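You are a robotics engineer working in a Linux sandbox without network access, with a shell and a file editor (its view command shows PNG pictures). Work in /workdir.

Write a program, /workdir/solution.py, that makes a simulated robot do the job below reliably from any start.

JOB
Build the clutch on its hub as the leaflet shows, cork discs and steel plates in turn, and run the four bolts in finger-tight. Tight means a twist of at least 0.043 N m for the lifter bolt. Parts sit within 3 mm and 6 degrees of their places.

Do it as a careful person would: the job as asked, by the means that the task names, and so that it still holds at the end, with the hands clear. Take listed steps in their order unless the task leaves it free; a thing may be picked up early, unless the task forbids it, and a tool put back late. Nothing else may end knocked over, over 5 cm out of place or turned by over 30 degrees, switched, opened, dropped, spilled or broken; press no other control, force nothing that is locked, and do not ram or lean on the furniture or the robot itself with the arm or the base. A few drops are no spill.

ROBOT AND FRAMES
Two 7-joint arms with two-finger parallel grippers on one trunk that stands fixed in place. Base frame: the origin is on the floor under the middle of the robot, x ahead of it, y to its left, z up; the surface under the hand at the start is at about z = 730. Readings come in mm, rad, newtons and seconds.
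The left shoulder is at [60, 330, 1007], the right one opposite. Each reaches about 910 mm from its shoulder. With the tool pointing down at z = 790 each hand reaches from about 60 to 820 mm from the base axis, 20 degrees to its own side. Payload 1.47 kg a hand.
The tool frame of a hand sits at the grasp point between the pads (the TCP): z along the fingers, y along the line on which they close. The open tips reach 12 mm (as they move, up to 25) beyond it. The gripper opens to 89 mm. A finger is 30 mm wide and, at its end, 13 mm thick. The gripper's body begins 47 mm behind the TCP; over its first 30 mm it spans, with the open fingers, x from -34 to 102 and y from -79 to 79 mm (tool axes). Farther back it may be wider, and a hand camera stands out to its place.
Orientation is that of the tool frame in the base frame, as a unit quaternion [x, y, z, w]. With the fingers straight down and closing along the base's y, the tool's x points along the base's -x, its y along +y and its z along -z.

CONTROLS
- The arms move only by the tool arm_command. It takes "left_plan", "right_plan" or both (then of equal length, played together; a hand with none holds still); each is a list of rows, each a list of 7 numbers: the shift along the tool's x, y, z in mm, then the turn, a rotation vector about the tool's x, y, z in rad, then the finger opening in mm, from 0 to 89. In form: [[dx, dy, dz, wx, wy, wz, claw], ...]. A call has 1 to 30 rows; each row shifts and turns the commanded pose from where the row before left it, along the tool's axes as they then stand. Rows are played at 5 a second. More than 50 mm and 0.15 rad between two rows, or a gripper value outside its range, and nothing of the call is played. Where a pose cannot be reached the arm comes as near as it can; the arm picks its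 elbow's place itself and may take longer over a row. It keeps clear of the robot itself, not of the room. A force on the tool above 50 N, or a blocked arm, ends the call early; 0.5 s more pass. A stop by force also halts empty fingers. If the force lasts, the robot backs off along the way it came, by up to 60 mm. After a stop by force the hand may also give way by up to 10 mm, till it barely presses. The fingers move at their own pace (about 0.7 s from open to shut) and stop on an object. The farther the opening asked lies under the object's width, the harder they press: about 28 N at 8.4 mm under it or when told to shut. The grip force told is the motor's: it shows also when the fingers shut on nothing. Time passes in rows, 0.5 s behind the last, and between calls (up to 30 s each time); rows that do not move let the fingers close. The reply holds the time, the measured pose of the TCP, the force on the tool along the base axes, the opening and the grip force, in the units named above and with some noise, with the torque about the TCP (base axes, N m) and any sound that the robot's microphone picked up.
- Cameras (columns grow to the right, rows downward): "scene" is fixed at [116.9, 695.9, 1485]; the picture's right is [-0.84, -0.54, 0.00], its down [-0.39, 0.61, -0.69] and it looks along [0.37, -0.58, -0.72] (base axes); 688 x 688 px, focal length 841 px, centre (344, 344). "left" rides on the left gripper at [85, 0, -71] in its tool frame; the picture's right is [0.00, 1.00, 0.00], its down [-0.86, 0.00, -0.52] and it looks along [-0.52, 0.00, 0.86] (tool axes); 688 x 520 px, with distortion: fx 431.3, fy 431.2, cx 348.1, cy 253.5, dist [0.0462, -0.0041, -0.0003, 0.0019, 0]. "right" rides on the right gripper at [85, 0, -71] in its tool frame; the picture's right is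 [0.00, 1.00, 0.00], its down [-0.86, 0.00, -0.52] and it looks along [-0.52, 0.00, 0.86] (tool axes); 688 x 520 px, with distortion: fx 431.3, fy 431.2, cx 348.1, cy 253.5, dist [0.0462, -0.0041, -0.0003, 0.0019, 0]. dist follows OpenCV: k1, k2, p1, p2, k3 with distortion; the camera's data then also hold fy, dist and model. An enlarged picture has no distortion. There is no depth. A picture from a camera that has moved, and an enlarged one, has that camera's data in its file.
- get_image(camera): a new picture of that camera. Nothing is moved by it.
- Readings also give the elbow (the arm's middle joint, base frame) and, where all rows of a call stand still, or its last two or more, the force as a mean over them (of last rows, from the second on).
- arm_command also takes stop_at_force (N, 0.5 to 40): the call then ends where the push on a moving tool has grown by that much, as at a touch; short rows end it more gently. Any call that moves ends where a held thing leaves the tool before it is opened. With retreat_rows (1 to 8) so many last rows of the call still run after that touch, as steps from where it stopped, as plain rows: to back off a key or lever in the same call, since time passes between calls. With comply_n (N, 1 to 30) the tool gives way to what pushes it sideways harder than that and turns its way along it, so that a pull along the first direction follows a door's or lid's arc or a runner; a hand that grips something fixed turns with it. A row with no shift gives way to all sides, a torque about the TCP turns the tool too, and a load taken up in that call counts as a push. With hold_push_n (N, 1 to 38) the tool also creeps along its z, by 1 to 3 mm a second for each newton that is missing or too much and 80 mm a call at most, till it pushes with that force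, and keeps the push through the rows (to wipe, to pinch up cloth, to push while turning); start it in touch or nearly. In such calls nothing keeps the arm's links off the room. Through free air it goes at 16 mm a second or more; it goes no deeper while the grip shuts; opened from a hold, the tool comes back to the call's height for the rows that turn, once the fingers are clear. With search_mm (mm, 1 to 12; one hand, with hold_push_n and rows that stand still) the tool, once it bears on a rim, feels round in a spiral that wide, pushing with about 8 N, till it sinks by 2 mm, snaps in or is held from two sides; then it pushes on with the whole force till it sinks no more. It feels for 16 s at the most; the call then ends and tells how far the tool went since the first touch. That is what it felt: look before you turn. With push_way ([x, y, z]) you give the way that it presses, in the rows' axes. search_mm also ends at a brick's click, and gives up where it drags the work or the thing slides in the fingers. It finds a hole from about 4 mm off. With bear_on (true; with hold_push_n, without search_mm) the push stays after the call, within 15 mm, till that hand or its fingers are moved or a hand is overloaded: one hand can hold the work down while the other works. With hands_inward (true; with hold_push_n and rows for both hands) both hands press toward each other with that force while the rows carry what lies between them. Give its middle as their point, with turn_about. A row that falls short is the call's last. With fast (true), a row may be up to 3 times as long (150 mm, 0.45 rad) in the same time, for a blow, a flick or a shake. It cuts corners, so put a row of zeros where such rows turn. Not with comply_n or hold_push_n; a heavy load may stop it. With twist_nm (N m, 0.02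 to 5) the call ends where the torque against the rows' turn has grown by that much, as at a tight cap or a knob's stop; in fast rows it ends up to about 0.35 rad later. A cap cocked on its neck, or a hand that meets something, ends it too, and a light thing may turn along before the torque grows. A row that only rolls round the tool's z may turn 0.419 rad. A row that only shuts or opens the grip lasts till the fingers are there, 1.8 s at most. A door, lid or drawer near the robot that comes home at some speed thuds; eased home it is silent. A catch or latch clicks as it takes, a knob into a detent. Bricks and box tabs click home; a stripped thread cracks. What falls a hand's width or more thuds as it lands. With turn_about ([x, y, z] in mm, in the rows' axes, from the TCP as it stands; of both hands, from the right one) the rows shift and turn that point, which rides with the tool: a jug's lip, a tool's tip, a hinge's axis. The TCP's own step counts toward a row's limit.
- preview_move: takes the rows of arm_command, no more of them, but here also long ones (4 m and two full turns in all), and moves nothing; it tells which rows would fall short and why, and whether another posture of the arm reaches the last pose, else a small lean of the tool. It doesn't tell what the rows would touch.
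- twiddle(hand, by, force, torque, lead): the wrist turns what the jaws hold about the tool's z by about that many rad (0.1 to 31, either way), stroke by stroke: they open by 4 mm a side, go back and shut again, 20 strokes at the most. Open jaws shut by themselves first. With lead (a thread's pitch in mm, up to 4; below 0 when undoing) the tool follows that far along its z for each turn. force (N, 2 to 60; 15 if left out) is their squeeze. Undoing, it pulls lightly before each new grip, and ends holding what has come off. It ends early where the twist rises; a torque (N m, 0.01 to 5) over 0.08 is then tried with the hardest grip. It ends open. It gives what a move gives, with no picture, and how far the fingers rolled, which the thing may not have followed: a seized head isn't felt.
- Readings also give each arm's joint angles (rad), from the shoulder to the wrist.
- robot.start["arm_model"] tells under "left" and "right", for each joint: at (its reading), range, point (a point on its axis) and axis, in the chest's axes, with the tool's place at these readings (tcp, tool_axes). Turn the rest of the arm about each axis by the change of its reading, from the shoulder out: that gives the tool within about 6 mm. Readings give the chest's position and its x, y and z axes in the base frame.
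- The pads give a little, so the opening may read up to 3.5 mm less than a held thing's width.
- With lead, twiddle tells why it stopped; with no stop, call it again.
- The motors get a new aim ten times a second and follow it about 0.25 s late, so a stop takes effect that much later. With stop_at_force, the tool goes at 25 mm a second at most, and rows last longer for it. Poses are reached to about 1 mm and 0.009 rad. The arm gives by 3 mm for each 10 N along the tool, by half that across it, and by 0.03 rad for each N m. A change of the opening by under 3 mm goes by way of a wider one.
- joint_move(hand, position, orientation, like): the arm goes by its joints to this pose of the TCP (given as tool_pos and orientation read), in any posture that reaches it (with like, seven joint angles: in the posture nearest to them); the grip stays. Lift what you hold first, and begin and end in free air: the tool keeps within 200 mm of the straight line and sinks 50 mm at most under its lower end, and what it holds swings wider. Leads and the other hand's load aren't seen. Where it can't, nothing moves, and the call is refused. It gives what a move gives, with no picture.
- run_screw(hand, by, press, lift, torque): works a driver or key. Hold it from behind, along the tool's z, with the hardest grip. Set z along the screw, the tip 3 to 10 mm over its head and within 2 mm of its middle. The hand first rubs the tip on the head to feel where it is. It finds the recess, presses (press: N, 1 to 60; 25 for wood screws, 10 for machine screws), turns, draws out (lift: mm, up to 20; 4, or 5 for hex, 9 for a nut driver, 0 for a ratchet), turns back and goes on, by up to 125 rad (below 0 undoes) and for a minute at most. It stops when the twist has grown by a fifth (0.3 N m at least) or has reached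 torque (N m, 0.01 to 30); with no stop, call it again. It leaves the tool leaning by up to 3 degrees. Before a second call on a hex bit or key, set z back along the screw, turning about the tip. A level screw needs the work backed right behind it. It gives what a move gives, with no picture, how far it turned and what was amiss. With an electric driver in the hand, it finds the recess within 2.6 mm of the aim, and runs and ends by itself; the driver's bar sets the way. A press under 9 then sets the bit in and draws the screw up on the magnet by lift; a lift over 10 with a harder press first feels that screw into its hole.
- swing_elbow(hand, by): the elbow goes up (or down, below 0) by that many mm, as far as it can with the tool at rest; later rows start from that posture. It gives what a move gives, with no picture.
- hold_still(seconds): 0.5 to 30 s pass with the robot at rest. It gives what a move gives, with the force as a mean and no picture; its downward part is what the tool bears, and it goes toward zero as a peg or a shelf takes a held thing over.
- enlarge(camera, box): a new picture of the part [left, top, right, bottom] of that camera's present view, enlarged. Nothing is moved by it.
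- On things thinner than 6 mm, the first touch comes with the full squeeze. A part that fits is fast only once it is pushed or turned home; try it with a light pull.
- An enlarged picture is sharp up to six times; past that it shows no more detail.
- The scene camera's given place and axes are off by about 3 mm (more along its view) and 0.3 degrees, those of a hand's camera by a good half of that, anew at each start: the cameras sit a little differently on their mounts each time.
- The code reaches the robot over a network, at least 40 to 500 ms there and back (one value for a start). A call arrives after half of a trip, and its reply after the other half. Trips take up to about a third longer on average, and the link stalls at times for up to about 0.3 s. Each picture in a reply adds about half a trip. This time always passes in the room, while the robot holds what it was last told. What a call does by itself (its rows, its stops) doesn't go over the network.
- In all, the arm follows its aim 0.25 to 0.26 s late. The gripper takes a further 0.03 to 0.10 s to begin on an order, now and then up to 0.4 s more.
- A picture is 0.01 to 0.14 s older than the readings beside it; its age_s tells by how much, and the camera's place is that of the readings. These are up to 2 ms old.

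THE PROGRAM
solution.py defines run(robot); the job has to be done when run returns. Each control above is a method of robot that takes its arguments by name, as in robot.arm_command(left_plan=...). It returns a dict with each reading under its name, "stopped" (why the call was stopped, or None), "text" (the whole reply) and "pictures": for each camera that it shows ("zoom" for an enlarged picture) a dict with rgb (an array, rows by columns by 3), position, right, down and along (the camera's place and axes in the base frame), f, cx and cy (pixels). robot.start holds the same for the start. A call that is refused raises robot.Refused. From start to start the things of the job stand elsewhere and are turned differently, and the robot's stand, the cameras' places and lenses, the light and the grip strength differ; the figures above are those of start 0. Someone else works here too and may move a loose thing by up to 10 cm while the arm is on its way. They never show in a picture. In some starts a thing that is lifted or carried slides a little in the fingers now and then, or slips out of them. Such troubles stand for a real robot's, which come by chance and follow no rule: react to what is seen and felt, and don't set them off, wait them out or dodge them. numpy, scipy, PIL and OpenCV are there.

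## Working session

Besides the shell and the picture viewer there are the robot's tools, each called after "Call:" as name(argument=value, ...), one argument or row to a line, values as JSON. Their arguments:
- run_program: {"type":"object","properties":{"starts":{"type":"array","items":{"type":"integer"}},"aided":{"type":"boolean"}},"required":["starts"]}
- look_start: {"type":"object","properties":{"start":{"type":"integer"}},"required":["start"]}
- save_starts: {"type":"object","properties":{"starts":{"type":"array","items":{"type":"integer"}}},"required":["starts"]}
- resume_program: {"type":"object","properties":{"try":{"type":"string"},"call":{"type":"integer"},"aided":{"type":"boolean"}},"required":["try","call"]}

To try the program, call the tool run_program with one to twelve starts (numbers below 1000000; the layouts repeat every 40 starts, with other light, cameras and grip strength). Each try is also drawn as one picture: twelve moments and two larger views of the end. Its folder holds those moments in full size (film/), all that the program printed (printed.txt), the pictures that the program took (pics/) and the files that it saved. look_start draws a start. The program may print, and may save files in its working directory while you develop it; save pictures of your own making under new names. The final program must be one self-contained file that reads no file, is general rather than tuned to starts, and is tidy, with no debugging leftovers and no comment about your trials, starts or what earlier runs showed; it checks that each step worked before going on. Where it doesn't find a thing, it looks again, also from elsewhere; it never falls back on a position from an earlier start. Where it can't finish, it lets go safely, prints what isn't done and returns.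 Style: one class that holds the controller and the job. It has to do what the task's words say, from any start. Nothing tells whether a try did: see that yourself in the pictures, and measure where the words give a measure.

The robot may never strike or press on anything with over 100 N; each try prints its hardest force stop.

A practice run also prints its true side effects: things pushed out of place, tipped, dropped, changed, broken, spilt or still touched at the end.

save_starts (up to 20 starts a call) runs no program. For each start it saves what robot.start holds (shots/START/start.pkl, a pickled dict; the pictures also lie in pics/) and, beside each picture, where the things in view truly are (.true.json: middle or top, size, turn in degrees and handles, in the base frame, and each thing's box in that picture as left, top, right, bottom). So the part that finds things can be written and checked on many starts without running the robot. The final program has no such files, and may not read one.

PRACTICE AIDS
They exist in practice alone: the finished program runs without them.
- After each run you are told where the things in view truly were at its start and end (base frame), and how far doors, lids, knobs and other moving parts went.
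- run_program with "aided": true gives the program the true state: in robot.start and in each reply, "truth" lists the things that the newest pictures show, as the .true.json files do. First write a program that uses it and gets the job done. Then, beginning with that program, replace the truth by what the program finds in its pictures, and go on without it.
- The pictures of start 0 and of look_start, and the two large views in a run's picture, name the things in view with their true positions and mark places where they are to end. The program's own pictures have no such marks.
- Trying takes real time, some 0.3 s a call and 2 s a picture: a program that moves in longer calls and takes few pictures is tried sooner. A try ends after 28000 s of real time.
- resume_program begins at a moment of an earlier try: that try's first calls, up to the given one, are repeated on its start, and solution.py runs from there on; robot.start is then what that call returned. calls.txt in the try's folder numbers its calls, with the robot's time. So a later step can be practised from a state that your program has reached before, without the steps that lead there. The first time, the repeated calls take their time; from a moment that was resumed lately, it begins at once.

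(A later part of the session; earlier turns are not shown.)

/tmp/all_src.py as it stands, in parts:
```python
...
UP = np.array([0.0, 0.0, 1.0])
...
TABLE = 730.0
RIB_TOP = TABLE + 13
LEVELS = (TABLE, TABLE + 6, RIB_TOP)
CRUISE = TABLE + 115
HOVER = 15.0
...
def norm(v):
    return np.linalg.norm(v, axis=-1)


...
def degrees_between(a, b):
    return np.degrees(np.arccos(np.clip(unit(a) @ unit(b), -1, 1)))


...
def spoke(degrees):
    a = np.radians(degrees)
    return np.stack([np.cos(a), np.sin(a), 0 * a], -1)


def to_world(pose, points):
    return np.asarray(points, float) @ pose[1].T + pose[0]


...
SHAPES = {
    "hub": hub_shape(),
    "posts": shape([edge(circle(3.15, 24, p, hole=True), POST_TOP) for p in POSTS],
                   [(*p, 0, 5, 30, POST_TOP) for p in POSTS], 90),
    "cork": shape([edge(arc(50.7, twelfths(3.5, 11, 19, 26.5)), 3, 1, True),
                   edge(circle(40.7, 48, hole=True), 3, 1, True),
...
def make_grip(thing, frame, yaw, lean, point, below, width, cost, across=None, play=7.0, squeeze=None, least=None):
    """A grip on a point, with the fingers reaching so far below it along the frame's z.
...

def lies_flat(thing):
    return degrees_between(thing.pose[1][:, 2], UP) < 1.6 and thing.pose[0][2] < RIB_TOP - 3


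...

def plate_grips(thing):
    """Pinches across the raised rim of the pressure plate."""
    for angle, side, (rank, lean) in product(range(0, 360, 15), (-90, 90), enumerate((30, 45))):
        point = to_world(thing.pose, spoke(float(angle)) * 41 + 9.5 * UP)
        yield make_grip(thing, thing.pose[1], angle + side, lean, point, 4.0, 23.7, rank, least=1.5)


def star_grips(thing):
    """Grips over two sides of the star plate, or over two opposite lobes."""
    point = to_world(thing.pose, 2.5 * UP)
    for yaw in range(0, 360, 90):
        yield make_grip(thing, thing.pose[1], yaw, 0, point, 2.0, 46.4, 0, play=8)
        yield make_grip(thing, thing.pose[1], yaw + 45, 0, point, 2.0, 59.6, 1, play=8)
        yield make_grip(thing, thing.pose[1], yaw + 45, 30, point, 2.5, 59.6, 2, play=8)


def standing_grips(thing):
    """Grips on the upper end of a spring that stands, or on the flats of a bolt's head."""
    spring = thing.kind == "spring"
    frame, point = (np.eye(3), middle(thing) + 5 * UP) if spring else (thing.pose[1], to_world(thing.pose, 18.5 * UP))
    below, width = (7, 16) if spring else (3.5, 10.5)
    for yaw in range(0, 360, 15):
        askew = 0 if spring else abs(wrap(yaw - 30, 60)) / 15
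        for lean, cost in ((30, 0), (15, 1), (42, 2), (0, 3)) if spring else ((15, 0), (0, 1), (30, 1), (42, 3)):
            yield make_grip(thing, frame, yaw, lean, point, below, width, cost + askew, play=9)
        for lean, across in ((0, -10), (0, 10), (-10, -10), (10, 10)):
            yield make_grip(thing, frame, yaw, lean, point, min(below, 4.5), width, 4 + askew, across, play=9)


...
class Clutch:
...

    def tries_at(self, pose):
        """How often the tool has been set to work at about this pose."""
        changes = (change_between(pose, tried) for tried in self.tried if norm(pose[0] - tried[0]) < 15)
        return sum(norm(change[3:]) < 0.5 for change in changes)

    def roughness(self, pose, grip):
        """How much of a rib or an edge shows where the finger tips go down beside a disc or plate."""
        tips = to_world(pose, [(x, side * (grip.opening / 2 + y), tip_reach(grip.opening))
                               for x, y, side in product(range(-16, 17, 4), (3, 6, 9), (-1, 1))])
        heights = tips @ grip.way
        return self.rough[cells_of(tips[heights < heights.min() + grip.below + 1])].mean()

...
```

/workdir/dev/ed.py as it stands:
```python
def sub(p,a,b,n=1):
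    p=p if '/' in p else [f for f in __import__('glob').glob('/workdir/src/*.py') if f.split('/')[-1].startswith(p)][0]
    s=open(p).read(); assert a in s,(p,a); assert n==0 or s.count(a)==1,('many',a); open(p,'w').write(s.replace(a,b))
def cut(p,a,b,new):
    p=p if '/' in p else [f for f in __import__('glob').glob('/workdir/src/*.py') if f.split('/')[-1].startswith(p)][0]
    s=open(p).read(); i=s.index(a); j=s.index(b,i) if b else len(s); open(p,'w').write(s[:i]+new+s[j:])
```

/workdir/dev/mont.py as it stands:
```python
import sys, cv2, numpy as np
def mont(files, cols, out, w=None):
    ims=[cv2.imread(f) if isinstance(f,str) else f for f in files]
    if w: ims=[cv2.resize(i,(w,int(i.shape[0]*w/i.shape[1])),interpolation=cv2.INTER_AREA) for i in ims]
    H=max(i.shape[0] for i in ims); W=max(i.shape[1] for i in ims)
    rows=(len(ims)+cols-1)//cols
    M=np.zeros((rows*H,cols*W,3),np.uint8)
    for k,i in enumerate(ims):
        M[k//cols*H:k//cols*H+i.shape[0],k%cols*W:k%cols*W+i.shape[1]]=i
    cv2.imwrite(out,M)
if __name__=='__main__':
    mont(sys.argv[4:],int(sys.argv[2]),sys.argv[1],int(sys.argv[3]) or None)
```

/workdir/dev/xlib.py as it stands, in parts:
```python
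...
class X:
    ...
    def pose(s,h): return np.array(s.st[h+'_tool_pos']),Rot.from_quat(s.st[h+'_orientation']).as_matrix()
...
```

```bash
cd /workdir; cat dev/hooks.py; grep -E "STEP|grip |close in|shut|load sc|turns|miss|RESULT|MISFIT|sank" runs/055_start0/log.txt | cut -c1-210 | head -120
```

```text
# ---- development hooks (not part of the final program)
import zlib as _zlib, pickle as _pk, os as _os, time as _time
np.set_printoptions(precision=2, suppress=True, linewidth=200, legacy='1.25')
_LOG = open('log.txt', 'a', buffering=1) if _os.path.basename(_os.getcwd()) not in ('dev', 'workdir') else None
_N = [0, 0]
RESUME = None
def log(*a):
    print('[%d/%d]' % tuple(_N), *a, file=_LOG)
def desc(t): return '%s %s tilt %.1f yaw %.1f sc %.2f' % (t.kind, t.pose[0], degrees_between(t.pose[1][:, 2], UP), heading(t.pose[1][:, 0]), getattr(t, 'score', 0))
def _hook():
    call, picture, init = Clutch.call, Clutch.picture, Clutch.__init__
    last = [None]
    def call2(self, control, **k):
        self._q = {h: self.joints(h) for h in HANDS}
        if last[0] not in (None, 'enlarge'):
            with open('states.pk', 'ab') as f: _pk.dump((_N[0], _zlib.compress(_pk.dumps({a: b for a, b in self.__dict__.items() if a not in ('robot', 'state', 'views')}), 1)), f)
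        r = call(self, control, **k); _N[0] += 1; last[0] = control
        if r.get('stopped'): log(control, 'STOP', r['stopped'].split(';')[0].split('(the readings')[0][:110].replace('the force on the tool changed by as much as was asked', 'touch'))
        for key in r:
            if 'sound' in key or 'heard' in key: log('SOUND', r[key])
        if control == 'joint_move':
            q = np.array(r[k['hand'] + '_joint angles'])
            if abs(q - k['like']).max() > 0.3: log('JOINTS DIFFER', np.degrees(q).round(), 'asked', np.degrees(k['like']).round(), r[k['hand'] + '_tool_pos'], r[k['hand'] + '_elbow'])
        if control == 'twiddle' or 'search_mm' in k: log(' | '.join(l for l in r['text'].split('\n') if not l.startswith(('left', 'right', 'chest', 't:')))[:420])
        return r
    def picture2(self, hand, box=(0, 0, *FRAME)):
        v = picture(self, hand, box); _N[1] += 1
        d = dict(png=cv2.imencode('.jpg', v.rgb[..., ::-1], [1, 97, cv2.IMWRITE_JPEG_SAMPLING_FACTOR, cv2.IMWRITE_JPEG_SAMPLING_FACTOR_444])[1], pose=v.pose, tool=v.tool, focal=v.focal, centre=v.centre, hand=hand, opening=self.opening(hand), n=tuple(_N), aim=self.aim[hand], measured=self.measured(hand), q=self.state[hand + '_joint angles'], truth=self.state.get('truth'))
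        with open('views.pk', 'ab') as f: _pk.dump(d, f)
        return v
    def init2(self, robot):
        if 'arm_model' not in robot.start: robot.start['arm_model'] = _pk.load(open('/workdir/runs/007_start0/arm.pkl', 'rb'))
        extra = 'chest position' not in robot.start
        if extra: robot.start.update(robot.hold_still(seconds=.5))
        init(self, robot)
        if RESUME:
            _N[0] = RESUME[1] + extra; path = '/workdir/runs/%s/states.pk' % RESUME[0]
            if _os.path.exists(path):
                with open(path, 'rb') as f:
                    while True:
                        try: n, d = _pk.load(f)
                        except EOFError: break
                        if n <= RESUME[1]: keep = d
                    self.__dict__.update(_pk.loads(_zlib.decompress(keep) if keep[0] == 0x78 else keep))
                for h in HANDS:
                    if norm(self.aim[h][0] - self.measured(h)[0]) > 3: self.aim[h] = self.measured(h)
    Clutch.call, Clutch.picture, Clutch.__init__ = call2, picture2, init2
_hook()
[108/88] STEP 0 cork 90.9 cpu 45
[112/90] grip left cork cost 4.0 room 23.3 at [374.15 238.64 745.25] below 3.7 width 16.9 z [-0.62 -0.32 -0.71] of 152
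[112/90] grip right cork cost 3.0 room 22.9 at [355.72 221.55 745.03] below 3.7 width 16.9 z [ 0.38  0.61 -0.7 ] of 123
[118/92]   close in [-0.74  0.94 -0.06] depth 3.8 of 3.7 aside 1.2 push 0.7
[119/92]   shut 16.1 13.0 [-0.5, 0.7, 2.1]
[121/93]   load sc 0.81 slid [-0.67  0.61  0.17  0.45  0.31 -0.05] opening 16.1 13.5
[121/93] turns [(22.9, 53.8), (23.3, 53.8), (23.3, 52.8), (31.0, 57.3)]
[126/94]   load sc 0.81 slid [-0.07  0.1   0.02  0.1   0.14 -0.02] opening 16.1 13.8
[126/94]   miss [ 1.89  1.17 -0.23  0.09  0.23  0.07] hub [-1.42 -0.51  0.42] sc 0.79 F [0.4, 0.3, 0.0]
[128/95]   load sc 0.79 slid [-0.02  0.01  0.01  0.01  0.03  0.01] opening 16.1 12.4
[128/95]   miss [ 0.37 -1.11 -0.62  0.07  0.2   0.09] hub [-1.28  0.07  0.38] sc 0.73 F [0.1, -0.8, -0.7]
[130/96]   load sc 0.82 slid [ 0.   -0.02  0.   -0.04  0.06  0.02] opening 16.1 12.6
[130/96]   miss [ 0.97  0.88 -0.09  0.14  0.31 -0.01] hub [-1.77 -0.29  1.01] sc 0.79 F [0.5, -0.9, 0.2]
[132/97]   load sc 0.80 slid [-0.03 -0.01  0.   -0.01 -0.09 -0.07] opening 16.1 13.2
[132/97]   miss [-0.11 -0.43 -0.04 -0.17 -0.1   0.  ] hub [-0.85  0.03 -0.1 ] sc 0.79 F [0.1, 0.8, 0.4]
[137/98] RESULT cork [430.53 -24.29 764.98] tilt 0.3 yaw -30.8 sc 0.77 [ 0.53  1.06 25.64] for [ 0.   0.  25.8] hub 0.70
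[137/98] STEP 1 steel 129.8 cpu 50
[142/101] grip right steel cost 1.2 room 11.4 at [ 331.51 -132.16  735.11] below 3.2 width 11.0 z [ 0.42 -0.56 -0.71] of 90
[148/103]   close in [ 0.54 -0.75 -0.07] depth 3.3 of 3.2 aside 0.0 push -0.9
[149/103]   shut 10.6 15.5 [0.3, 0.1, 0.1]
[153/104]   load sc 0.87 slid [-0.37 -0.12  0.35 -0.    0.01 -0.4 ] opening 10.6 16.0
[153/104] turns [(22.7, 53.8), (23.1, 53.8), (23.5, 54.3), (24.3, 53.8)]
[157/105]   load sc 0.85 slid [-0.07  0.    0.04 -0.    0.05 -0.01] opening 10.6 15.6
[157/105]   miss [-0.17 -0.08 -0.02 -0.03  0.1   0.08] hub [-0.09  0.63  0.64] sc 0.72 F [1.0, -0.1, 0.0]
[162/106] RESULT steel [428.87 -24.65 767.33] tilt 0.1 yaw -30.1 sc 0.81 [-0.75 -0.31 27.78] for [ 0.    0.   28.02] hub 0.73
[162/106] STEP 2 cork 161.9 cpu 55
[170/112] grip left cork cost 3.8 room 22.5 at [486.23 193.53 744.49] below 3.7 width 16.9 z [ 0.66 -0.26 -0.71] of 169
[170/112] grip right cork cost 3.3 room 15.0 at [497.43 286.65 745.02] below 3.7 width 16.9 z [ 0.7   0.1  -0.71] of 90
[176/114]   close in [ 0.75 -0.08  0.9 ] depth 2.8 of 3.7 aside 0.2 push 4.1
[177/114]   shut 16.3 13.7 [-1.1, -0.9, 3.7]
[179/115]   load sc 0.81 slid [-0.33 -0.81 -0.13 -0.    0.43 -0.42] opening 16.3 13.8
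[179/115] turns [(22.7, 53.3), (23.1, 53.3), (23.7, 53.8), (31.3, 57.3)]
[186/116]   load sc 0.83 slid [-0.09  0.03  0.28 -0.32 -0.2  -0.35] opening 16.3 13.1
[186/116]   miss [-0.47 -0.22 -0.63 -0.58  0.36  0.24] hub [-0.69  0.38  0.72] sc 0.80 F [-0.6, 0.3, -0.5]
[191/117] RESULT cork [429.47 -24.8  770.27] tilt 0.4 yaw 30.1 sc 0.74 [-0.06 -0.04 30.46] for [ 0.    0.   30.24] hub 0.76
[191/117] STEP 3 steel 197.0 cpu 61
[199/123] grip right steel cost 1.1 room 3.9 at [ 517.18 -313.42  741.11] below 3.2 width 11.0 z [ 0.06 -0.78 -0.63] of 148
[205/125]   close in [ 0.78  1.59 -1.09] depth 4.1 of 3.2 aside 0.9 push -0.5
[206/125]   shut 10.5 16.0 [0.0, -0.8, 0.0]
[208/126]   load sc 0.83 slid [-0.12 -0.89 -0.1   0.37  0.12  0.21] opening 10.5 16.0
[208/126] turns [(23.9, 54.8), (24.1, 54.8), (25.5, 54.8), (25.7, 54.8)]
[213/127]   load sc 0.85 slid [-0.09 -0.07  0.03 -0.12 -0.11 -0.17] opening 10.5 16.1
[213/127]   miss [ 0.44 -0.17 -0.45  0.02  0.26 -0.16] hub [-0.66  0.27  0.48] sc 0.75 F [1.0, -0.2, 1.0]
[218/128] RESULT steel [428.2  -25.49 771.37] tilt 0.2 yaw -0.0 sc 0.76 [-0.54 -0.33 32.09] for [ 0.    0.   32.46] hub 0.71
[218/128] STEP 4 cork 239.4 cpu 73
[222/130] grip left cork cost 3.5 room 23.2 at [462.01 429.42 745.04] below 3.7 width 16.9 z [ 0.68  0.2  -0.71] of 160
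[222/130] grip right cork cost 3.0 room 23.3 at [489.31 336.23 745.12] below 3.7 width 16.9 z [ 0.68  0.2  -0.71] of 40
[228/132]   close in [-0.3  -0.05 -0.9 ] depth 4.6 of 3.7 aside 0.0 push 0.6
[229/132]   shut 16.1 13.5 [0.4, 0.4, 1.0]
[231/133]   load sc 0.80 slid [-0.75  0.47 -0.59 -0.93  0.31  0.65] opening 16.1 13.3
[231/133] turns [(23.4, 53.8), (24.4, 54.3), (25.5, 55.3), (28.4, 57.8)]
[238/134]   load sc 0.82 slid [-0.48 -0.12 -0.03 -0.6   0.01  0.35] opening 16.1 13.5
[238/134]   miss [ 2.04  0.86 -0.13  0.15  0.35 -0.8 ] hub [-0.83 -0.44  0.43] sc 0.81 F [-0.8, 0.3, 2.2]
[240/135]   load sc 0.81 slid [-0.09 -0.03  0.1  -0.18  0.03 -0.08] opening 16.1 13.6
[240/135]   miss [ 1.99  0.32 -0.28  0.07  0.25 -0.15] hub [ 0.05 -0.45  0.87] sc 0.82 F [1.0, 0.4, 2.1]
[242/136]   load sc 0.82 slid [ 0.01  0.01 -0.15  0.31  0.23 -0.04] opening 16.1 13.4
[242/136]   miss [ 1.04 -0.16 -0.35 -0.09  0.01  0.14] hub [-1.36 -0.02  0.52] sc 0.81 F [0.6, 0.7, 2.5]
[247/137] RESULT cork [431.1  -25.26 774.66] tilt 0.9 yaw -120.7 sc 0.72 [ 0.78  0.24 35.56] for [ 0.    0.   34.68] hub 0.75
[247/137] STEP 5 steel 276.5 cpu 78
[252/140] grip right steel cost 0.8 room 22.1 at [ 435.31 -402.5   741.78] below 3.2 width 11.0 z [-0.14 -0.54 -0.83] of 56
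[258/142]   close in [-0.48 -0.38  1.72] depth 1.4 of 3.2 aside 0.5 push 3.5
[264/145] grip right steel cost 1.3 room 17.2 at [ 489.27 -366.92  749.22] below 3.2 width 11.0 z [ 0.69  0.01 -0.72] of 56
[270/147]   close in [-0.64 -1.68 -0.1 ] depth 3.0 of 3.2 aside 1.8 push -0.1
[271/147]   shut 11.1 15.6 [0.9, -0.2, -0.3]
[273/148]   load sc 0.79 slid [-0.4   1.88  0.82 -0.57  0.2  -0.7 ] opening 11.1 15.7
[273/148] turns [(19.9, 51.3), (20.4, 51.3), (20.7, 51.3), (21.3, 51.3)]
[278/149]   load sc 0.82 slid [ 0.01 -0.09 -0.01  0.14 -0.21  0.59] opening 11.1 15.4
[278/149]   miss [ 0.02 -1.49 -0.45 -0.37  0.45 -0.16] hub [-0.52  0.6   0.8 ] sc 0.80 F [-0.2, 0.5, 0.3]
[280/150]   load sc 0.82 slid [ 0.02 -0.07 -0.17 -0.06  0.28  0.15] opening 11.1 15.6
[280/150]   miss [ 0.63 -0.32 -0.28  0.16  0.2   0.17] hub [-1.28  0.06  0.69] sc 0.81 F [-1.2, 1.0, 2.3]
[285/151] RESULT steel [429.17 -26.03 776.1 ] tilt 0.2 yaw 120.0 sc 0.76 [-0.49 -0.32 37.02] for [ 0.   0.  36.9] hub 0.77
[285/151] STEP 6 cork 330.4 cpu 90
[289/153] grip left cork cost 0.5 room 16.8 at [629.69 390.88 735.23] below 3.7 width 16.9 z [ 0.21 -0.34 -0.92] of 152
[295/155]   close in [ 0.15  0.03 -0.28] depth 3.9 of 3.7 aside 0.2 push 1.1
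[296/155]   shut 16.5 13.7 [-0.3, 0.2, -0.1]
[298/156]   load sc 0.79 slid [-0.31  0.23  0.2  -0.76  0.63  0.15] opening 16.5 13.9
[298/156] turns [(22.5, 54.3), (23.5, 54.3), (23.7, 54.3), (24.8, 54.3)]
[303/157]   load sc 0.76 slid [-0.5   0.4   0.05  0.77 -0.2   0.47] opening 16.5 13.8
[303/157]   miss [ 0.47  0.8  -1.35  0.46 -0.78 -0.13] hub [-0.2   0.34  1.  ] sc 0.74 F [-0.3, -0.1, 1.0]
[305/158]   load sc 0.74 slid [-0.08  0.12  0.17  0.1  -0.26 -0.03] opening 16.5 13.4
[305/158]   miss [ 0.47 -0.09 -1.12  0.42  0.09 -0.04] hub [-0.6  -0.83  1.07] sc 0.75 F [-1.1, 0.9, 2.1]
[310/159] RESULT cork [429.54 -25.2  779.16] tilt 0.9 yaw -59.7 sc 0.75 [-0.61 -0.14 39.48] for [ 0.    0.   39.12] hub 0.76
[310/159] STEP 7 gold 360.6 cpu 94
[316/163] grip right gold cost 0.6 room 38.0 at [ 453.73 -243.51  753.02] below 4.0 width 23.7 z [ 0.24 -0.32 -0.92] of 65
[322/165]   close in [-1.38  0.14  0.7 ] depth 3.3 of 4.0 aside 1.1 push -0.4
[323/165]   shut 23.7 28.1 [0.7, 0.1, 0.2]
[325/166]   load sc 0.75 slid [-0.18  1.24  0.5  -0.34  0.2   0.03] opening 23.7 27.9
[325/166] turns [(17.1, 65.6), (18.8, 65.6), (20.1, 65.6)]
[329/167]   load sc 0.71 slid [-0.07  0.02  0.   -0.03 -0.22  0.17] opening 23.7 28.3
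[329/167]   miss [ 1.78  0.42  0.37  0.18 -0.04 -0.27] hub [-1.21 -0.38  0.15] sc 0.72 F [-0.3, 0.1, -1.6]
[331/168]   load sc 0.71 slid [-0.03  0.01  0.03 -0.1  -0.06 -0.02] opening 23.7 27.4
[331/168]   miss [ 0.19  0.48  0.89 -0.03  0.31  0.03] hub [-0.93 -0.09  0.13] sc 0.67 F [0.3, 0.6, -1.0]
[332/168]   sank 8.1 of 8.0 [-0.2, 0.5, -1.6]
[337/169] RESULT gold [429.85 -24.39 780.78] tilt 0.3 yaw 0.0 sc 0.69 [ 0.13  0.64 41.73] for [ 0.   0.  41.8] hub 0.76
[337/169] STEP 8 spring 397.2 cpu 101
[343/174] grip right spring cost 0.6 room 4.6 at [514.33 -82.55 744.8 ] below 7 width 16 z [-0.13  0.48 -0.87] of 79
[349/176]   close in [-0.08 -0.3   0.16] depth 6.8 of 7.0 aside 0.2 push 1.1
[350/176]   shut 16.2 28.2 [-0.8, -0.8, 0.4]
[352/177]   load sc 0.66 slid [ 0.18 -0.28 -0.47 -0.99 -6.11 -0.53] opening 16.2 27.1
[352/177] turns [(15.5, 60.1), (15.6, 60.1), (15.7, 60.1), (15.8, 60.1)]
[356/178]   load sc 0.70 slid [ 0.16  0.46  0.4   0.23 -2.22  0.21] opening 16.2 28.3
[356/178]   miss [ 1.35  0.13 -0.97 -2.2  -0.27 -0.13] hub [-0.63 -0.07 -0.01] sc 0.56 F [-0.5, -0.1, -0.5]
[358/179]   load sc 0.70 slid [-0.34 -0.18 -0.37  0.31 -1.65  0.28] opening 16.2 28.0
[358/179]   miss [-0.32  1.01 -0.21 -1.6   0.   -0.07] hub [ 0.44 -1.66  0.16] sc 0.47 F [-0.2, -0.3, -0.7]
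[360/180]   load sc 0.74 slid [-0.09  0.01 -0.06 -0.28 -0.32 -0.24] opening 16.2 28.5
[360/180]   miss [ 0.99 -0.35 -0.12 -0.24 -0.44  0.03] hub [-1.77 -0.76  0.05] sc 0.54 F [-0.7, 0.5, -0.2]
[362/181]   load sc 0.74 slid [-0.05  0.09 -0.06 -0.35 -0.21 -0.29] opening 16.2 27.6
[362/181]   miss [ 0.62  0.24  0.1   0.03 -0.64 -0.05] hub [-0.83 -1.12  0.01] sc 0.50 F [0.0, 0.8, 0.4]
[363/181]   sank 13.6 of 13.5 [0.4, 0.1, 1.9]
[368/182] RESULT spring [446.35 -11.07 786.31] tilt 1.5 yaw 30.0 sc 0.76 [15.91 14.7  47.51] for [14.85 14.85 46.  ] hub 0.77
[368/182] STEP 9 spring 433.9 cpu 107
[375/187] grip left spring cost 0.0 room 32.7 at [618.52  57.25 751.  ] below 7 width 16 z [ 0.48  0.13 -0.87] of 170
[381/189]   close in [-0.72  0.   -0.02] depth 7.0 of 7.0 aside 0.2 push -1.2
[382/189]   shut 16.1 27.9 [-0.4, 0.5, 0.7]
[384/190]   load sc 0.90 slid [ 0.16 -0.11 -0.03  0.25 -0.03  0.05] opening 16.1 28.3
[384/190] turns [(15.3, 60.1), (15.5, 60.1), (15.6, 60.1), (15.8, 60.1)]
[388/191]   load sc 0.68 slid [-0.08 -0.04  0.    1.21 -0.84  0.7 ] opening 16.1 27.5
[388/191]   miss [ 0.86  1.88 -0.6   1.45  0.83  0.1 ] hub [-0.68 -0.62  0.15] sc 0.58 F [-0.2, 0.6, -0.8]
[390/192]   load sc 0.79 slid [ 0.03 -0.11 -0.03 -0.69  0.44 -0.41] opening 16.1 27.5
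[390/192]   miss [ 0.17  0.37 -0.51 -0.72 -0.45  0.09] hub [-0.34  0.06  0.1 ] sc 0.64 F [0.5, 0.1, -0.5]
```

```bash
cd /workdir; grep -E "STEP|grip |close in|shut|load sc|turns|miss|RESULT|MISFIT|sank|HEIGHT|STOP|SHOVE|GONE" runs/055_start0/log.txt | cut -c1-190 | sed -n '121,330p' | grep -v "load sc" | awk 'NR<150'
```

```text
[390/192]   miss [ 0.17  0.37 -0.51 -0.72 -0.45  0.09] hub [-0.34  0.06  0.1 ] sc 0.64 F [0.5, 0.1, -0.5]
[391/192]   sank 12.8 of 13.5 [-0.6, -0.1, -0.4]
[396/193] RESULT spring [414.61 -40.75 795.13] tilt 4.6 yaw -134.9 sc 0.76 [-15.43 -15.29  55.57] for [-14.85 -14.85  46.  ] hub 0.64
[396/193] MISFIT [0.73 9.57 4.4  0.  ]
[411/205] grip right spring cost 3.5 room 1.6 at [416.64 -38.26 807.74] below 7 width 16 z [-0.25  0.43 -0.87] of 41
[411/205] grip left spring cost 2.2 room 2.7 at [416.64 -38.26 807.74] below 7 width 16 z [-0.35 -0.35 -0.87] of 44
[416/207]   close in [-0.16  0.46 -0.8 ] depth 7.8 of 7.0 aside 0.1 push -0.1
[417/207]   shut 16.1 28.4 [-1.4, -0.6, 0.2]
[419/208] turns [(15.6, 60.1), (15.7, 60.1), (15.7, 60.1), (15.9, 60.1)]
[422/209]   miss [-0.09  1.56  0.04 -0.03 -1.08  0.2 ] hub [ 0.16 -0.05  0.16] sc 0.61 F [-0.3, -0.1, 0.1]
[424/210]   miss [-0.03 -1.09 -0.15  0.71 -0.67  0.01] hub [-0.16 -0.48 -0.06] sc 0.62 F [-0.1, 0.5, 0.9]
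[426/211]   miss [ 1.04 -0.64 -0.04  0.41 -0.24  0.06] hub [-0.13  0.28  0.11] sc 0.64 F [-0.4, 0.7, 0.9]
[428/212]   miss [ 0.31  0.27  0.01 -0.1  -0.16  0.12] hub [-0.6  -0.64  0.11] sc 0.63 F [0.3, -0.7, -0.5]
[429/212] arm_command STOP stopped in row 12 (right hand): touch
[429/212]   sank 13.8 of 13.5 [-1.1, -0.4, 0.3]
[434/213] RESULT spring [415.22 -40.67 784.65] tilt 0.6 yaw -135.0 sc 0.82 [-14.71 -14.69  45.74] for [-14.85 -14.85  46.  ] hub 0.77
[434/213] STEP 10 spring 505.4 cpu 121
[439/217] grip right spring cost 0.0 room 31.5 at [ 640.97 -111.01  749.81] below 7 width 16 z [ 0.25  0.43 -0.87] of 164
[444/219]   close in [0.95 0.33 0.12] depth 6.9 of 7.0 aside 0.7 push 0.4
[445/219]   shut 15.8 27.7 [-0.4, -0.3, -0.1]
[447/220] turns [(15.3, 60.1), (15.4, 60.1), (15.5, 60.1), (15.7, 60.1)]
[451/221]   miss [ 0.8   1.18  0.2  -1.63 -0.66 -0.17] hub [-0.34 -0.3   0.05] sc 0.49 F [-0.2, -0.4, -0.7]
[453/222]   miss [ 0.22 -0.49  0.65  0.59 -0.55  0.03] hub [-0.22 -0.57  0.17] sc 0.54 F [-0.4, -0.3, 0.6]
[454/222]   sank 14.1 of 13.5 [-0.3, -0.5, -0.6]
[459/223] RESULT spring [415.62 -12.39 788.38] tilt 2.4 yaw 150.0 sc 0.81 [-14.15  13.25  48.94] for [-14.85  14.85  46.  ] hub 0.69
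[459/223] MISFIT [1.74 2.94 2.64 0.  ]
[473/235] grip right spring cost 3.3 room 1.8 at [414.85 -11.16 800.72] below 7 width 16 z [-0.35  0.35 -0.87] of 12
[473/235] grip left spring cost 6.7 room 1.8 at [414.85 -11.16 800.72] below 4.5 width 16 z [ 0.  0. -1.] of 8
[478/237]   close in [ 0.92 -0.41  0.55] depth 6.5 of 7.0 aside 0.4 push -0.6
[479/237]   shut 16.0 27.9 [-0.4, -0.8, -0.1]
[481/238] turns [(15.4, 60.1), (15.5, 60.1), (15.5, 60.1), (15.6, 60.1)]
[484/239]   miss [ 1.43  1.86  0.46  1.39 -0.73  0.04] hub [-1.9  -1.25  0.06] sc 0.58 F [-0.4, -0.8, 0.6]
[486/240]   miss [ 1.41  0.56  0.44  0.27 -0.22  0.02] hub [-2.14 -1.09  0.17] sc 0.52 F [0.7, -0.3, 0.2]
[488/241]   miss [0.01 0.1  0.46 0.79 2.   0.2 ] hub [-0.57 -0.47  0.03] sc 0.47 F [0.7, -0.1, 0.0]
[489/241]   sank 14.2 of 13.5 [0.6, 1.6, 0.2]
[494/242] RESULT spring [415.2  -11.8  786.57] tilt 2.6 yaw 0.0 sc 0.79 [-14.49  13.95  47.33] for [-14.85  14.85  46.  ] hub 0.64
[494/242] STEP 11 spring 573.6 cpu 139
[498/244] grip left spring cost 0.0 room 27.1 at [671.32 116.63 745.36] below 7 width 16 z [ 0.25 -0.43 -0.87] of 157
[503/246]   close in [1.1  0.03 0.77] depth 6.2 of 7.0 aside 1.0 push -0.7
[504/246]   shut 15.6 27.6 [-0.5, 0.4, 0.9]
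[506/247] turns [(15.2, 60.1), (15.3, 60.1), (15.6, 60.1), (15.6, 60.1)]
[510/248]   miss [0.47 0.23 0.56 0.61 0.04 0.04] hub [-0.45  0.09  0.14] sc 0.55 F [-0.7, -0.1, -0.3]
[511/248]   sank 14.0 of 13.5 [0.2, 1.3, -0.2]
[516/249] RESULT spring [445.56 -39.31 786.54] tilt 2.9 yaw -150.0 sc 0.75 [ 15.06 -13.84  47.52] for [ 14.85 -14.85  46.  ] hub 0.70
[516/249] STEP 12 star 602.8 cpu 143
[521/253] grip left star cost 0.5 room 3.6 at [492.76  36.81 741.64] below 2.0 width 46.4 z [-0.4  -0.03 -0.92] of 5
[527/255]   close in [ 0.12  0.51 -1.19] depth 3.0 of 2.0 aside 0.5 push 0.4
[528/255]   shut 46.8 27.8 [0.0, -0.3, 0.1]
[530/256] turns [(22.6, 69.1), (23.5, 71.1), (24.2, 70.6), (24.4, 71.6)]
[534/257]   miss [-0.91 -1.74  0.28 -0.05  0.02 -0.02] hub [1.13 1.8  0.05] sc 0.32 F [-0.2, -0.3, 0.1]
[536/258]   miss [ 0.77  1.01 -0.02 -0.01  0.05 -0.05] hub [-0.16  0.04  0.12] sc 0.53 F [0.6, -0.2, -0.5]
[538/259]   miss [ 0.9   0.92  1.25 -0.01  0.09 -0.02] hub [-0.29  0.32 -0.05] sc 0.54 F [-0.3, 0.6, -1.0]
[540/260]   miss [ 0.9   0.91  1.21 -0.05  0.06 -0.04] hub [-0.37  0.27 -0.03] sc 0.54 F [-1.0, -0.1, -0.2]
[542/261]   miss [-0.34  0.13  0.73 -0.01  0.02 -0.01] hub [-0.58 -0.63  0.07] sc 0.43 F [-0.6, 0.1, -1.3]
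[543/261]   sank 5.7 of 4.5 [-0.5, 0.4, -1.2]
[548/262] RESULT star [429.33 -26.57 806.93] tilt 0.8 yaw -90.1 sc 0.74 [ 0.09 -1.17 67.51] for [ 0.   0.  68.2] hub 0.56
[548/262] STEP 13 bolt 636.9 cpu 147
[553/265] grip right bolt cost 4.0 room 9.0 at [503.83 -25.07 747.17] below 3.5 width 10.5 z [ 0.   -0.01 -1.  ] of 20
[553/265] grip left bolt cost 4.0 room 9.0 at [503.83 -25.07 747.17] below 3.5 width 10.5 z [ 0.   -0.01 -1.  ] of 21
[559/267]   close in [-0.89 -0.01  0.55] depth 3.0 of 3.5 aside 0.1 push 0.8
[560/267]   shut 10.0 28.0 [-0.4, 0.7, 0.0]
[562/268] turns [(19.6, 68.1), (19.6, 68.1), (19.7, 68.1), (19.7, 68.1)]
[566/269]   miss [ 1.2   0.48 -0.54  0.01  0.09  0.1 ] hub [-1.95 -0.24  0.22] sc 0.69 F [-0.2, 0.0, -0.2]
[568/270]   miss [ 1.19  0.5  -0.4   0.06 -0.03  0.06] hub [-2.19 -0.36  0.22] sc 0.71 F [0.3, 0.3, -0.5]
[570/271]   miss [ 1.12  0.45 -0.48  0.04  0.12  0.05] hub [-2.4  -0.38  0.27] sc 0.70 F [0.1, 0.1, 0.2]
[572/272]   miss [ 0.45  0.01 -0.18 -0.01  0.19  0.03] hub [-2.05 -0.71  0.39] sc 0.67 F [-0.3, 0.4, 0.8]
[573/272] arm_command STOP stopped in row 8 (right hand): touch
[573/272]   sank 9.4 of 8.5 [-0.3, 1.1, 0.2]
[579/273] HEIGHT 67.1 hex -14.8 [ -1.48   0.45 -10.04] 673.6
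[581/274] HEIGHT 67.2 hex -14.9 [-0.19 -0.23 -1.82] 675.4
[583/275] HEIGHT 66.7 hex 26.8 [-0.31 -0.14 -0.77] 684.4
[585/276] HEIGHT 65.8 hex 28.1 [-0.4  -0.9  -0.55] 692.0
[587/277] HEIGHT 64.8 hex 27.0 [ 0.25  1.58 -0.58] 699.7
[589/278] HEIGHT 64.3 hex 25.4 [ 0.68  0.38 -1.02] 707.1
[591/279] HEIGHT 63.9 hex 26.4 [ 0.58 -0.19 -0.04] 714.7
[593/280] HEIGHT 63.0 hex 25.5 [-0.37 -0.35 -0.15] 722.6
[595/281] HEIGHT 62.2 hex 26.6 [ 0.88  0.08 -0.62] 730.3
[597/282] HEIGHT 62.0 hex 27.6 [-0.32 -0.41  0.02] 737.8
[599/283] HEIGHT 61.2 hex 26.5 [-0.08 -0.14 -0.41] 745.5
[601/284] HEIGHT 60.4 hex 27.5 [0.3  0.08 0.41] 753.0
[603/285] HEIGHT 59.6 hex 28.0 [ 0.29  0.62 -0.33] 760.7
[604/285] arm_command STOP stopped in row 7 (right hand): the torque grew by the amount asked
[607/286] HEIGHT 59.2 hex -2.6 [-0.92 -0.85 -0.18] 767.5
[608/286] arm_command STOP stopped in row 5 (right hand): the torque grew by the amount asked
[611/287] HEIGHT 59.2 hex -8.9 [-0.59  0.26 -0.44] 772.0
[612/287] arm_command STOP stopped in row 4 (right hand): the torque grew by the amount asked
[615/288] HEIGHT 58.9 hex -11.2 [ 1.27 -1.17 -0.07] 777.0
[616/288] STEP 14 bolt 778.3 cpu 155
[620/290] grip left bolt cost 0.4 room 13.9 at [332.58  48.89 747.85] below 3.5 width 10.5 z [ 0.21  0.15 -0.97] of 160
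[634/293] grip right bolt cost 1.1 room 8.6 at [719.09 -95.64 748.18] below 3.5 width 10.5 z [ 0.5  -0.09 -0.86] of 36
[640/295]   close in [ 0.2  -0.17 -0.16] depth 3.7 of 3.5 aside 0.1 push -1.4
[641/295]   shut 10.1 28.1 [-1.6, -0.2, 0.0]
[643/296] turns [(19.9, 68.1), (20.1, 68.1), (20.2, 68.1), (20.5, 68.1)]
[647/297]   miss [ 1.86 -0.96  1.11  0.15 -0.32  0.14] hub [-1.51  1.07 -0.02] sc 0.79 F [0.3, 0.0, -0.2]
[649/298]   miss [ 0.38 -0.74  0.15  0.06 -0.13  0.06] hub [-1.52  1.25  0.04] sc 0.80 F [0.2, 0.8, -0.6]
[651/299]   miss [-0.08  0.14  0.22 -0.02 -0.29  0.17] hub [-1.1   0.91  0.11] sc 0.78 F [-0.1, 0.0, 0.0]
[652/299] arm_command STOP stopped in row 8 (right hand): touch
[652/299]   sank 10.9 of 8.5 [-0.6, -1.6, -0.7]
[658/300] HEIGHT 68.2 hex 29.0 [-0.81 -0.49 -9.82] 843.5
[660/301] HEIGHT 67.6 hex -29.3 [-0.53  1.08 -1.08] 845.3
[662/302] HEIGHT 67.4 hex 29.4 [ 0.63 -0.51 -1.04] 853.0
[664/303] HEIGHT 66.9 hex -30.0 [-0.16  0.22 -0.58] 860.4
[666/304] HEIGHT 66.1 hex 29.1 [ 0.06 -0.43 -0.12] 867.9
[668/305] HEIGHT 65.2 hex 29.7 [-0.04  0.13 -0.89] 875.6
[670/306] HEIGHT 64.6 hex -29.6 [0.11 0.46 0.42] 883.3
[672/307] HEIGHT 64.1 hex 29.8 [-0.2  -0.59 -0.54] 890.9
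[674/308] HEIGHT 62.9 hex -28.9 [-0.34 -0.66 -0.45] 898.6
[676/309] HEIGHT 62.2 hex 29.6 [ 0.18  0.49 -1.22] 906.3
[678/310] HEIGHT 61.9 hex -29.7 [0.46 0.28 0.17] 914.0
[680/311] HEIGHT 60.9 hex 29.3 [-0.58  0.23 -0.04] 921.7
[682/312] HEIGHT 60.8 hex -30.0 [-0.13 -0.7   0.46] 929.4
[683/312] arm_command STOP stopped in row 6 (right hand): the torque grew by the amount asked
[686/313] HEIGHT 60.8 hex 15.7 [ 0.03 -0.62  0.24] 935.5
[687/313] arm_command STOP stopped in row 4 (right hand): the torque grew by the amount asked
[690/314] HEIGHT 60.4 hex 7.8 [1.56 0.49 0.46] 939.3
[691/314] arm_command STOP stopped in row 5 (right hand): the torque grew by the amount asked
[694/315] HEIGHT 60.0 hex -10.2 [-0.48  1.99  0.52] 943.8
[695/315] arm_command STOP stopped in row 5 (right hand): the torque grew by the amount asked
[698/316] HEIGHT 60.0 hex -13.8 [-1.15 -0.68  0.71] 948.9
[699/316] STEP 15 bolt 950.1 cpu 171
[703/318] grip left bolt cost 0.6 room 11.8 at [332.45  49.44 747.37] below 3.5 width 10.5 z [-0.2  -0.16 -0.97] of 160
[714/322] grip right bolt cost 0.0 room 35.6 at [ 708.56 -281.52  747.84] below 3.5 width 10.5 z [ 0.2  -0.16 -0.97] of 163
[719/324]   close in [ 0.05 -1.29 -0.22] depth 3.7 of 3.5 aside 1.0 push -0.1
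[720/324]   shut 10.3 28.1 [0.4, 0.1, -0.1]
[722/325] turns [(19.8, 68.1), (19.8, 68.1), (19.8, 68.1), (19.8, 68.1)]
[726/326]   miss [ 1.47  0.41  0.45  0.14 -0.18  0.13] hub [-1.4   0.08  0.14] sc 0.81 F [0.2, 0.0, -0.1]
[728/327]   miss [-0.05  0.65  0.15  0.11 -0.13  0.05] hub [-1.26 -0.23  0.13] sc 0.85 F [0.4, 0.0, -0.7]
[729/327] arm_command STOP stopped in row 8 (right hand): touch
[729/327]   sank 9.0 of 8.5 [-0.4, 0.5, 0.2]
[735/328] HEIGHT 67.8 hex 14.9 [ -1.69  -0.54 -10.27] 1004.1
[737/329] HEIGHT 67.1 hex 14.8 [-0.44  0.46 -2.25] 1005.9
[739/330] HEIGHT 66.7 hex 6.6 [-0.22  0.65 -0.61] 1013.1
[741/331] HEIGHT 66.6 hex -13.5 [ 0.24 -0.35 -1.66] 1020.8
[743/332] HEIGHT 66.2 hex -26.2 [-0.49  0.57 -0.15] 1028.4
[745/333] HEIGHT 65.6 hex 18.7 [ 0.05  0.08 -0.15] 1035.8
[747/334] HEIGHT 65.2 hex 6.2 [ 0.39  0.45 -0.86] 1043.2
[749/335] HEIGHT 65.6 hex -11.9 [-0.08 -0.41 -0.4 ] 1051.0
[751/336] HEIGHT 64.5 hex 23.1 [ 1.27  0.39 -0.68] 1058.8
[753/337] HEIGHT 64.1 hex 17.7 [-0.37  0.14 -0.25] 1066.3
[755/338] HEIGHT 63.8 hex 6.9 [-0.21 -0.34  0.11] 1073.5
[757/339] HEIGHT 63.4 hex 6.6 [ 0.43 -0.76 -0.2 ] 1080.6
[759/340] HEIGHT 62.8 hex -24.5 [-0.99  0.74 -1.04] 1088.2
[761/341] HEIGHT 62.9 hex 22.9 [ 0.8  -0.33 -0.48] 1095.6
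[763/342] HEIGHT 62.5 hex 9.4 [-0.5  -0.17 -0.5 ] 1103.0
[765/343] HEIGHT 62.3 hex 4.6 [-0.35 -0.65  0.48] 1110.8
[767/344] HEIGHT 61.7 hex -24.6 [ 0.34  0.38 -0.38] 1118.6
[769/345] HEIGHT 60.9 hex 19.8 [-0.13 -0.45  0.04] 1126.0
[771/346] HEIGHT 60.5 hex 9.7 [ 0.06  0.5  -0.6 ] 1133.3
[773/347] HEIGHT 60.5 hex 3.3 [-0.54  0.59 -0.34] 1141.2
```

```bash
cd /workdir/dev; cp -r ../src ../src_bak_1630; cat > /tmp/e1.py <<'EOF'
from ed import *
cut('e_room','def lies_flat','def plate_grips','''def free_depth(z):
    """How far the bench or a board may lie under something at this height."""
    return min(z - level for level in (TABLE - 9, TABLE, BOARD_TOP) if z > level - 1.5)


def rim_grips(thing):
    """Pinches across the rim of a disc or plate, with upright fingers or with their corners.

    The fingers reach past the rim where there is room under it; each failure makes a shorter reach do.
    """
    cork, half = thing.kind == "cork", SHAPES[thing.kind].height / 2
    outer = 57 if cork else 51.1
    flat = degrees_between(thing.pose[1][:, 2], UP) < 1.6 and thing.pose[0][2] < RIB_TOP - 3
    for lean, inner, reach, cost in ((0, 37.3, 3, 0), (30, 40.1, 5, 4), (45, 40.1, 5, 4)):
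        for angle, side in product(range(0 if cork or not lean else 15, 360, 30), (-90, 90)):
            point = to_world(thing.pose, spoke(float(angle)) * (inner + outer) / 2 + half * UP)
            free = 0 if flat else np.clip(free_depth(point[2] - half) - 0.5, 0, reach)
            least = max(-0.8, min(free - 1.2, reach - 1 - 0.6 * thing.failures))
            grip = make_grip(thing, thing.pose[1], angle + side, lean, point, half + max(free, 2 * (not flat)), outer - inner,
                             cost + 1.5 * (reach - free), None if lean else 0, squeeze=7.5, least=half + least)
            grip.floored, grip.reaches_under = flat, 15 * (not flat)
            yield grip


''')
sub('a_base','''RIB_TOP = TABLE + 13
LEVELS = (TABLE, TABLE + 6, RIB_TOP)
''','''BOARD_TOP, RIB_TOP = TABLE + 6, TABLE + 13
''')
cut('e_room','def star_grips','def standing_grips','''def star_grips(thing):
    """Grips over two sides of the star plate, or over two opposite lobes."""
    point = to_world(thing.pose, 2.5 * UP)
    for yaw, (lean, cost) in product(range(0, 360, 90), ((0, 0), (15, 3), (-15, 4), (30, 4), (45, 5))):
        yield make_grip(thing, thing.pose[1], yaw + 45, lean, point, 2.5 if lean else 2, 59.6, cost + 1, play=8)
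        if abs(lean) < 20:
            yield make_grip(thing, thing.pose[1], yaw, lean, point, 3.5 if lean else 2, 46.4, cost, play=8)


''')
cut('p_handle','    def tries_at','    def roughness','''    def tries_at(self, pose):
        """How often the fingers have been set to work at about this pose."""
        return sum(norm(pose[0] - position) < 15 and abs(np.diag(axes.T @ pose[1])).min() > 0.88 for position, axes in self.tried)

''')
EOF
python3 /tmp/e1.py; grep -n LEVELS ../src/*.py; cat lib.py; cat truth.py; cat t9.py | head -60
```

```text
../src/a_base.py:23:LEVELS = (TABLE, TABLE + 6, RIB_TOP)
../src/e_room.py:94:            free = min(point[2] - half - level for level in (TABLE - 9, *LEVELS) if point[2] - half > level - 1.5)
import glob,pickle,sys,os,time,json
sys.path.insert(0,'/workdir/dev')
from mont import mont
_src=''.join(open(_f).read() for _f in sorted(glob.glob('/workdir/src/*.py'))); open('/tmp/all_src.py','w').write(_src); exec(compile(_src,'/tmp/all_src.py','exec'),globals())
np.set_printoptions(precision=2,suppress=True,linewidth=200)
def oldviews(run,tag):
    L=pickle.load(open(f'/workdir/runs/{run}/log.pkl','rb'))
    return [make_view(l['pics']['zoom']) for l in L if l['name']=='enlarge' and l['tag']==tag]
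def draw(view,things,im=None,sc=1,col=(0,255,0),covers=()):
    im=cv2.resize(view.rgb[...,::-1].copy(),None,fx=sc,fy=sc,interpolation=cv2.INTER_CUBIC) if im is None else im
    for t in things:
        P,T=outline(view,t.kind,t.pose,covers)
        for u in (project(view,P)+.5)*sc-.5: cv2.circle(im,(int(u[0]*16),int(u[1]*16)),14,col,-1,cv2.LINE_AA,4)
    return im
def desc(t): return '%s %s tilt %.1f yaw %.1f sc %.2f'%(t.kind,t.pose[0],degrees_between(t.pose[1][:,2],UP),heading(t.pose[1][:,0]),getattr(t,'score',0))
def pklviews(run,tag=None):
    out=[]
    for c in pickle.load(open(f'/workdir/runs/{run}/views.pkl','rb')):
        if tag is None or c['tag']==tag:
            c['rgb']=cv2.imdecode(c['png'],1)[...,::-1]; v=make_view(c); v.raw=c; out.append(v)
    return out
def runviews(run,idx=None):
    out={}; f=open(glob.glob(f'/workdir/runs/{run}*/views.pk')[0] if not os.path.exists(f'/workdir/runs/{run}') else f'/workdir/runs/{run}/views.pk','rb')
    while 1:
        try: d=pickle.load(f)
        except EOFError: break
        if idx is not None and d['n'][1] not in idx: continue
        rgb=np.ascontiguousarray(cv2.imdecode(d.pop('png'),1)[...,::-1]); v=Record(rgb=rgb,blurred={},free=np.ones(rgb.shape[:2],np.uint8),**d)
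        for block in hand_boxes(min(v.opening,89))[:6]:
            c=project(v,to_world(v.tool,box_corners(block+[[-.5],[.5]]))); cv2.fillConvexPoly(v.free,cv2.convexHull(np.rint(c).astype(np.int32)),0)
        out[d['n'][1]]=v
    return out
def show(run,idx,cols=4,w=480,out='/workdir/view/a.png'):
    V=runviews(run,idx); ims=[]
    for i,v in V.items():
        im=v.rgb[...,::-1].copy(); cv2.putText(im,'%d (%d)'%(i,v.n[0]),(8,30),0,1,(0,255,255),2); ims.append(im)
    mont(ims,cols,out,w)
def log(*a): print(*a)
import json
def truth(s):
    T={}
    for c in ['scene','left','right']:
        for t in json.load(open(f'/workdir/shots/{s}/pics/000_{c}.true.json'))['things']:
            T[(t['name'],tuple(t['centre']))]=t
    return list(T.values())
from fake import *
exec(open('x3.py').read())
c=fake(); setup(c)
for t in list(c.loose):
    h=c.hands_for(t.pose[0])[0]; t0=time.time(); c.set_claw(h,89); r=c.view_from(h,middle(t),250); t1=time.time()
    g=next(c.grip_choices(h,t),None); t2=time.time()
    if g is None: print('NO GRIP',t.kind,t.pose[0]); continue
    c.set_claw(h,g.opening); p=compose(t.pose,g.local); c.travel(h,(p[0]+15*UP,p[1])); c.load[h]=Record(kind=t.kind,held=inverse(g.local),width=g.width)
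    c.loose=[o for o in c.loose if o is not t]
    ring_=t.kind in('cork','steel'); place=(np.array([*(POSTS[0] if t.kind in('bolt','spring') else (0,0)),{'gold':44,'spring':47.4,'star':69.4,'bolt':60.4}.get(t.kind,30)]),np.eye(3))
    t3=time.time(); T=c.turns_for(h,place,DRUM_TOP if ring_ else POST_TOP); t4=time.time(); c.travel(h,c.tool_for(h,T[0][0],(DRUM_TOP if ring_ else POST_TOP)+16)); c.load[h]=None; print('   times',r,np.round([t1-t0,t2-t1,t3-t2,t4-t3,time.time()-t4],2))Traceback (most recent call last):
  File "/tmp/e1.py", line 1, in <module>
    from ed import *
ModuleNotFoundError: No module named 'ed'
```

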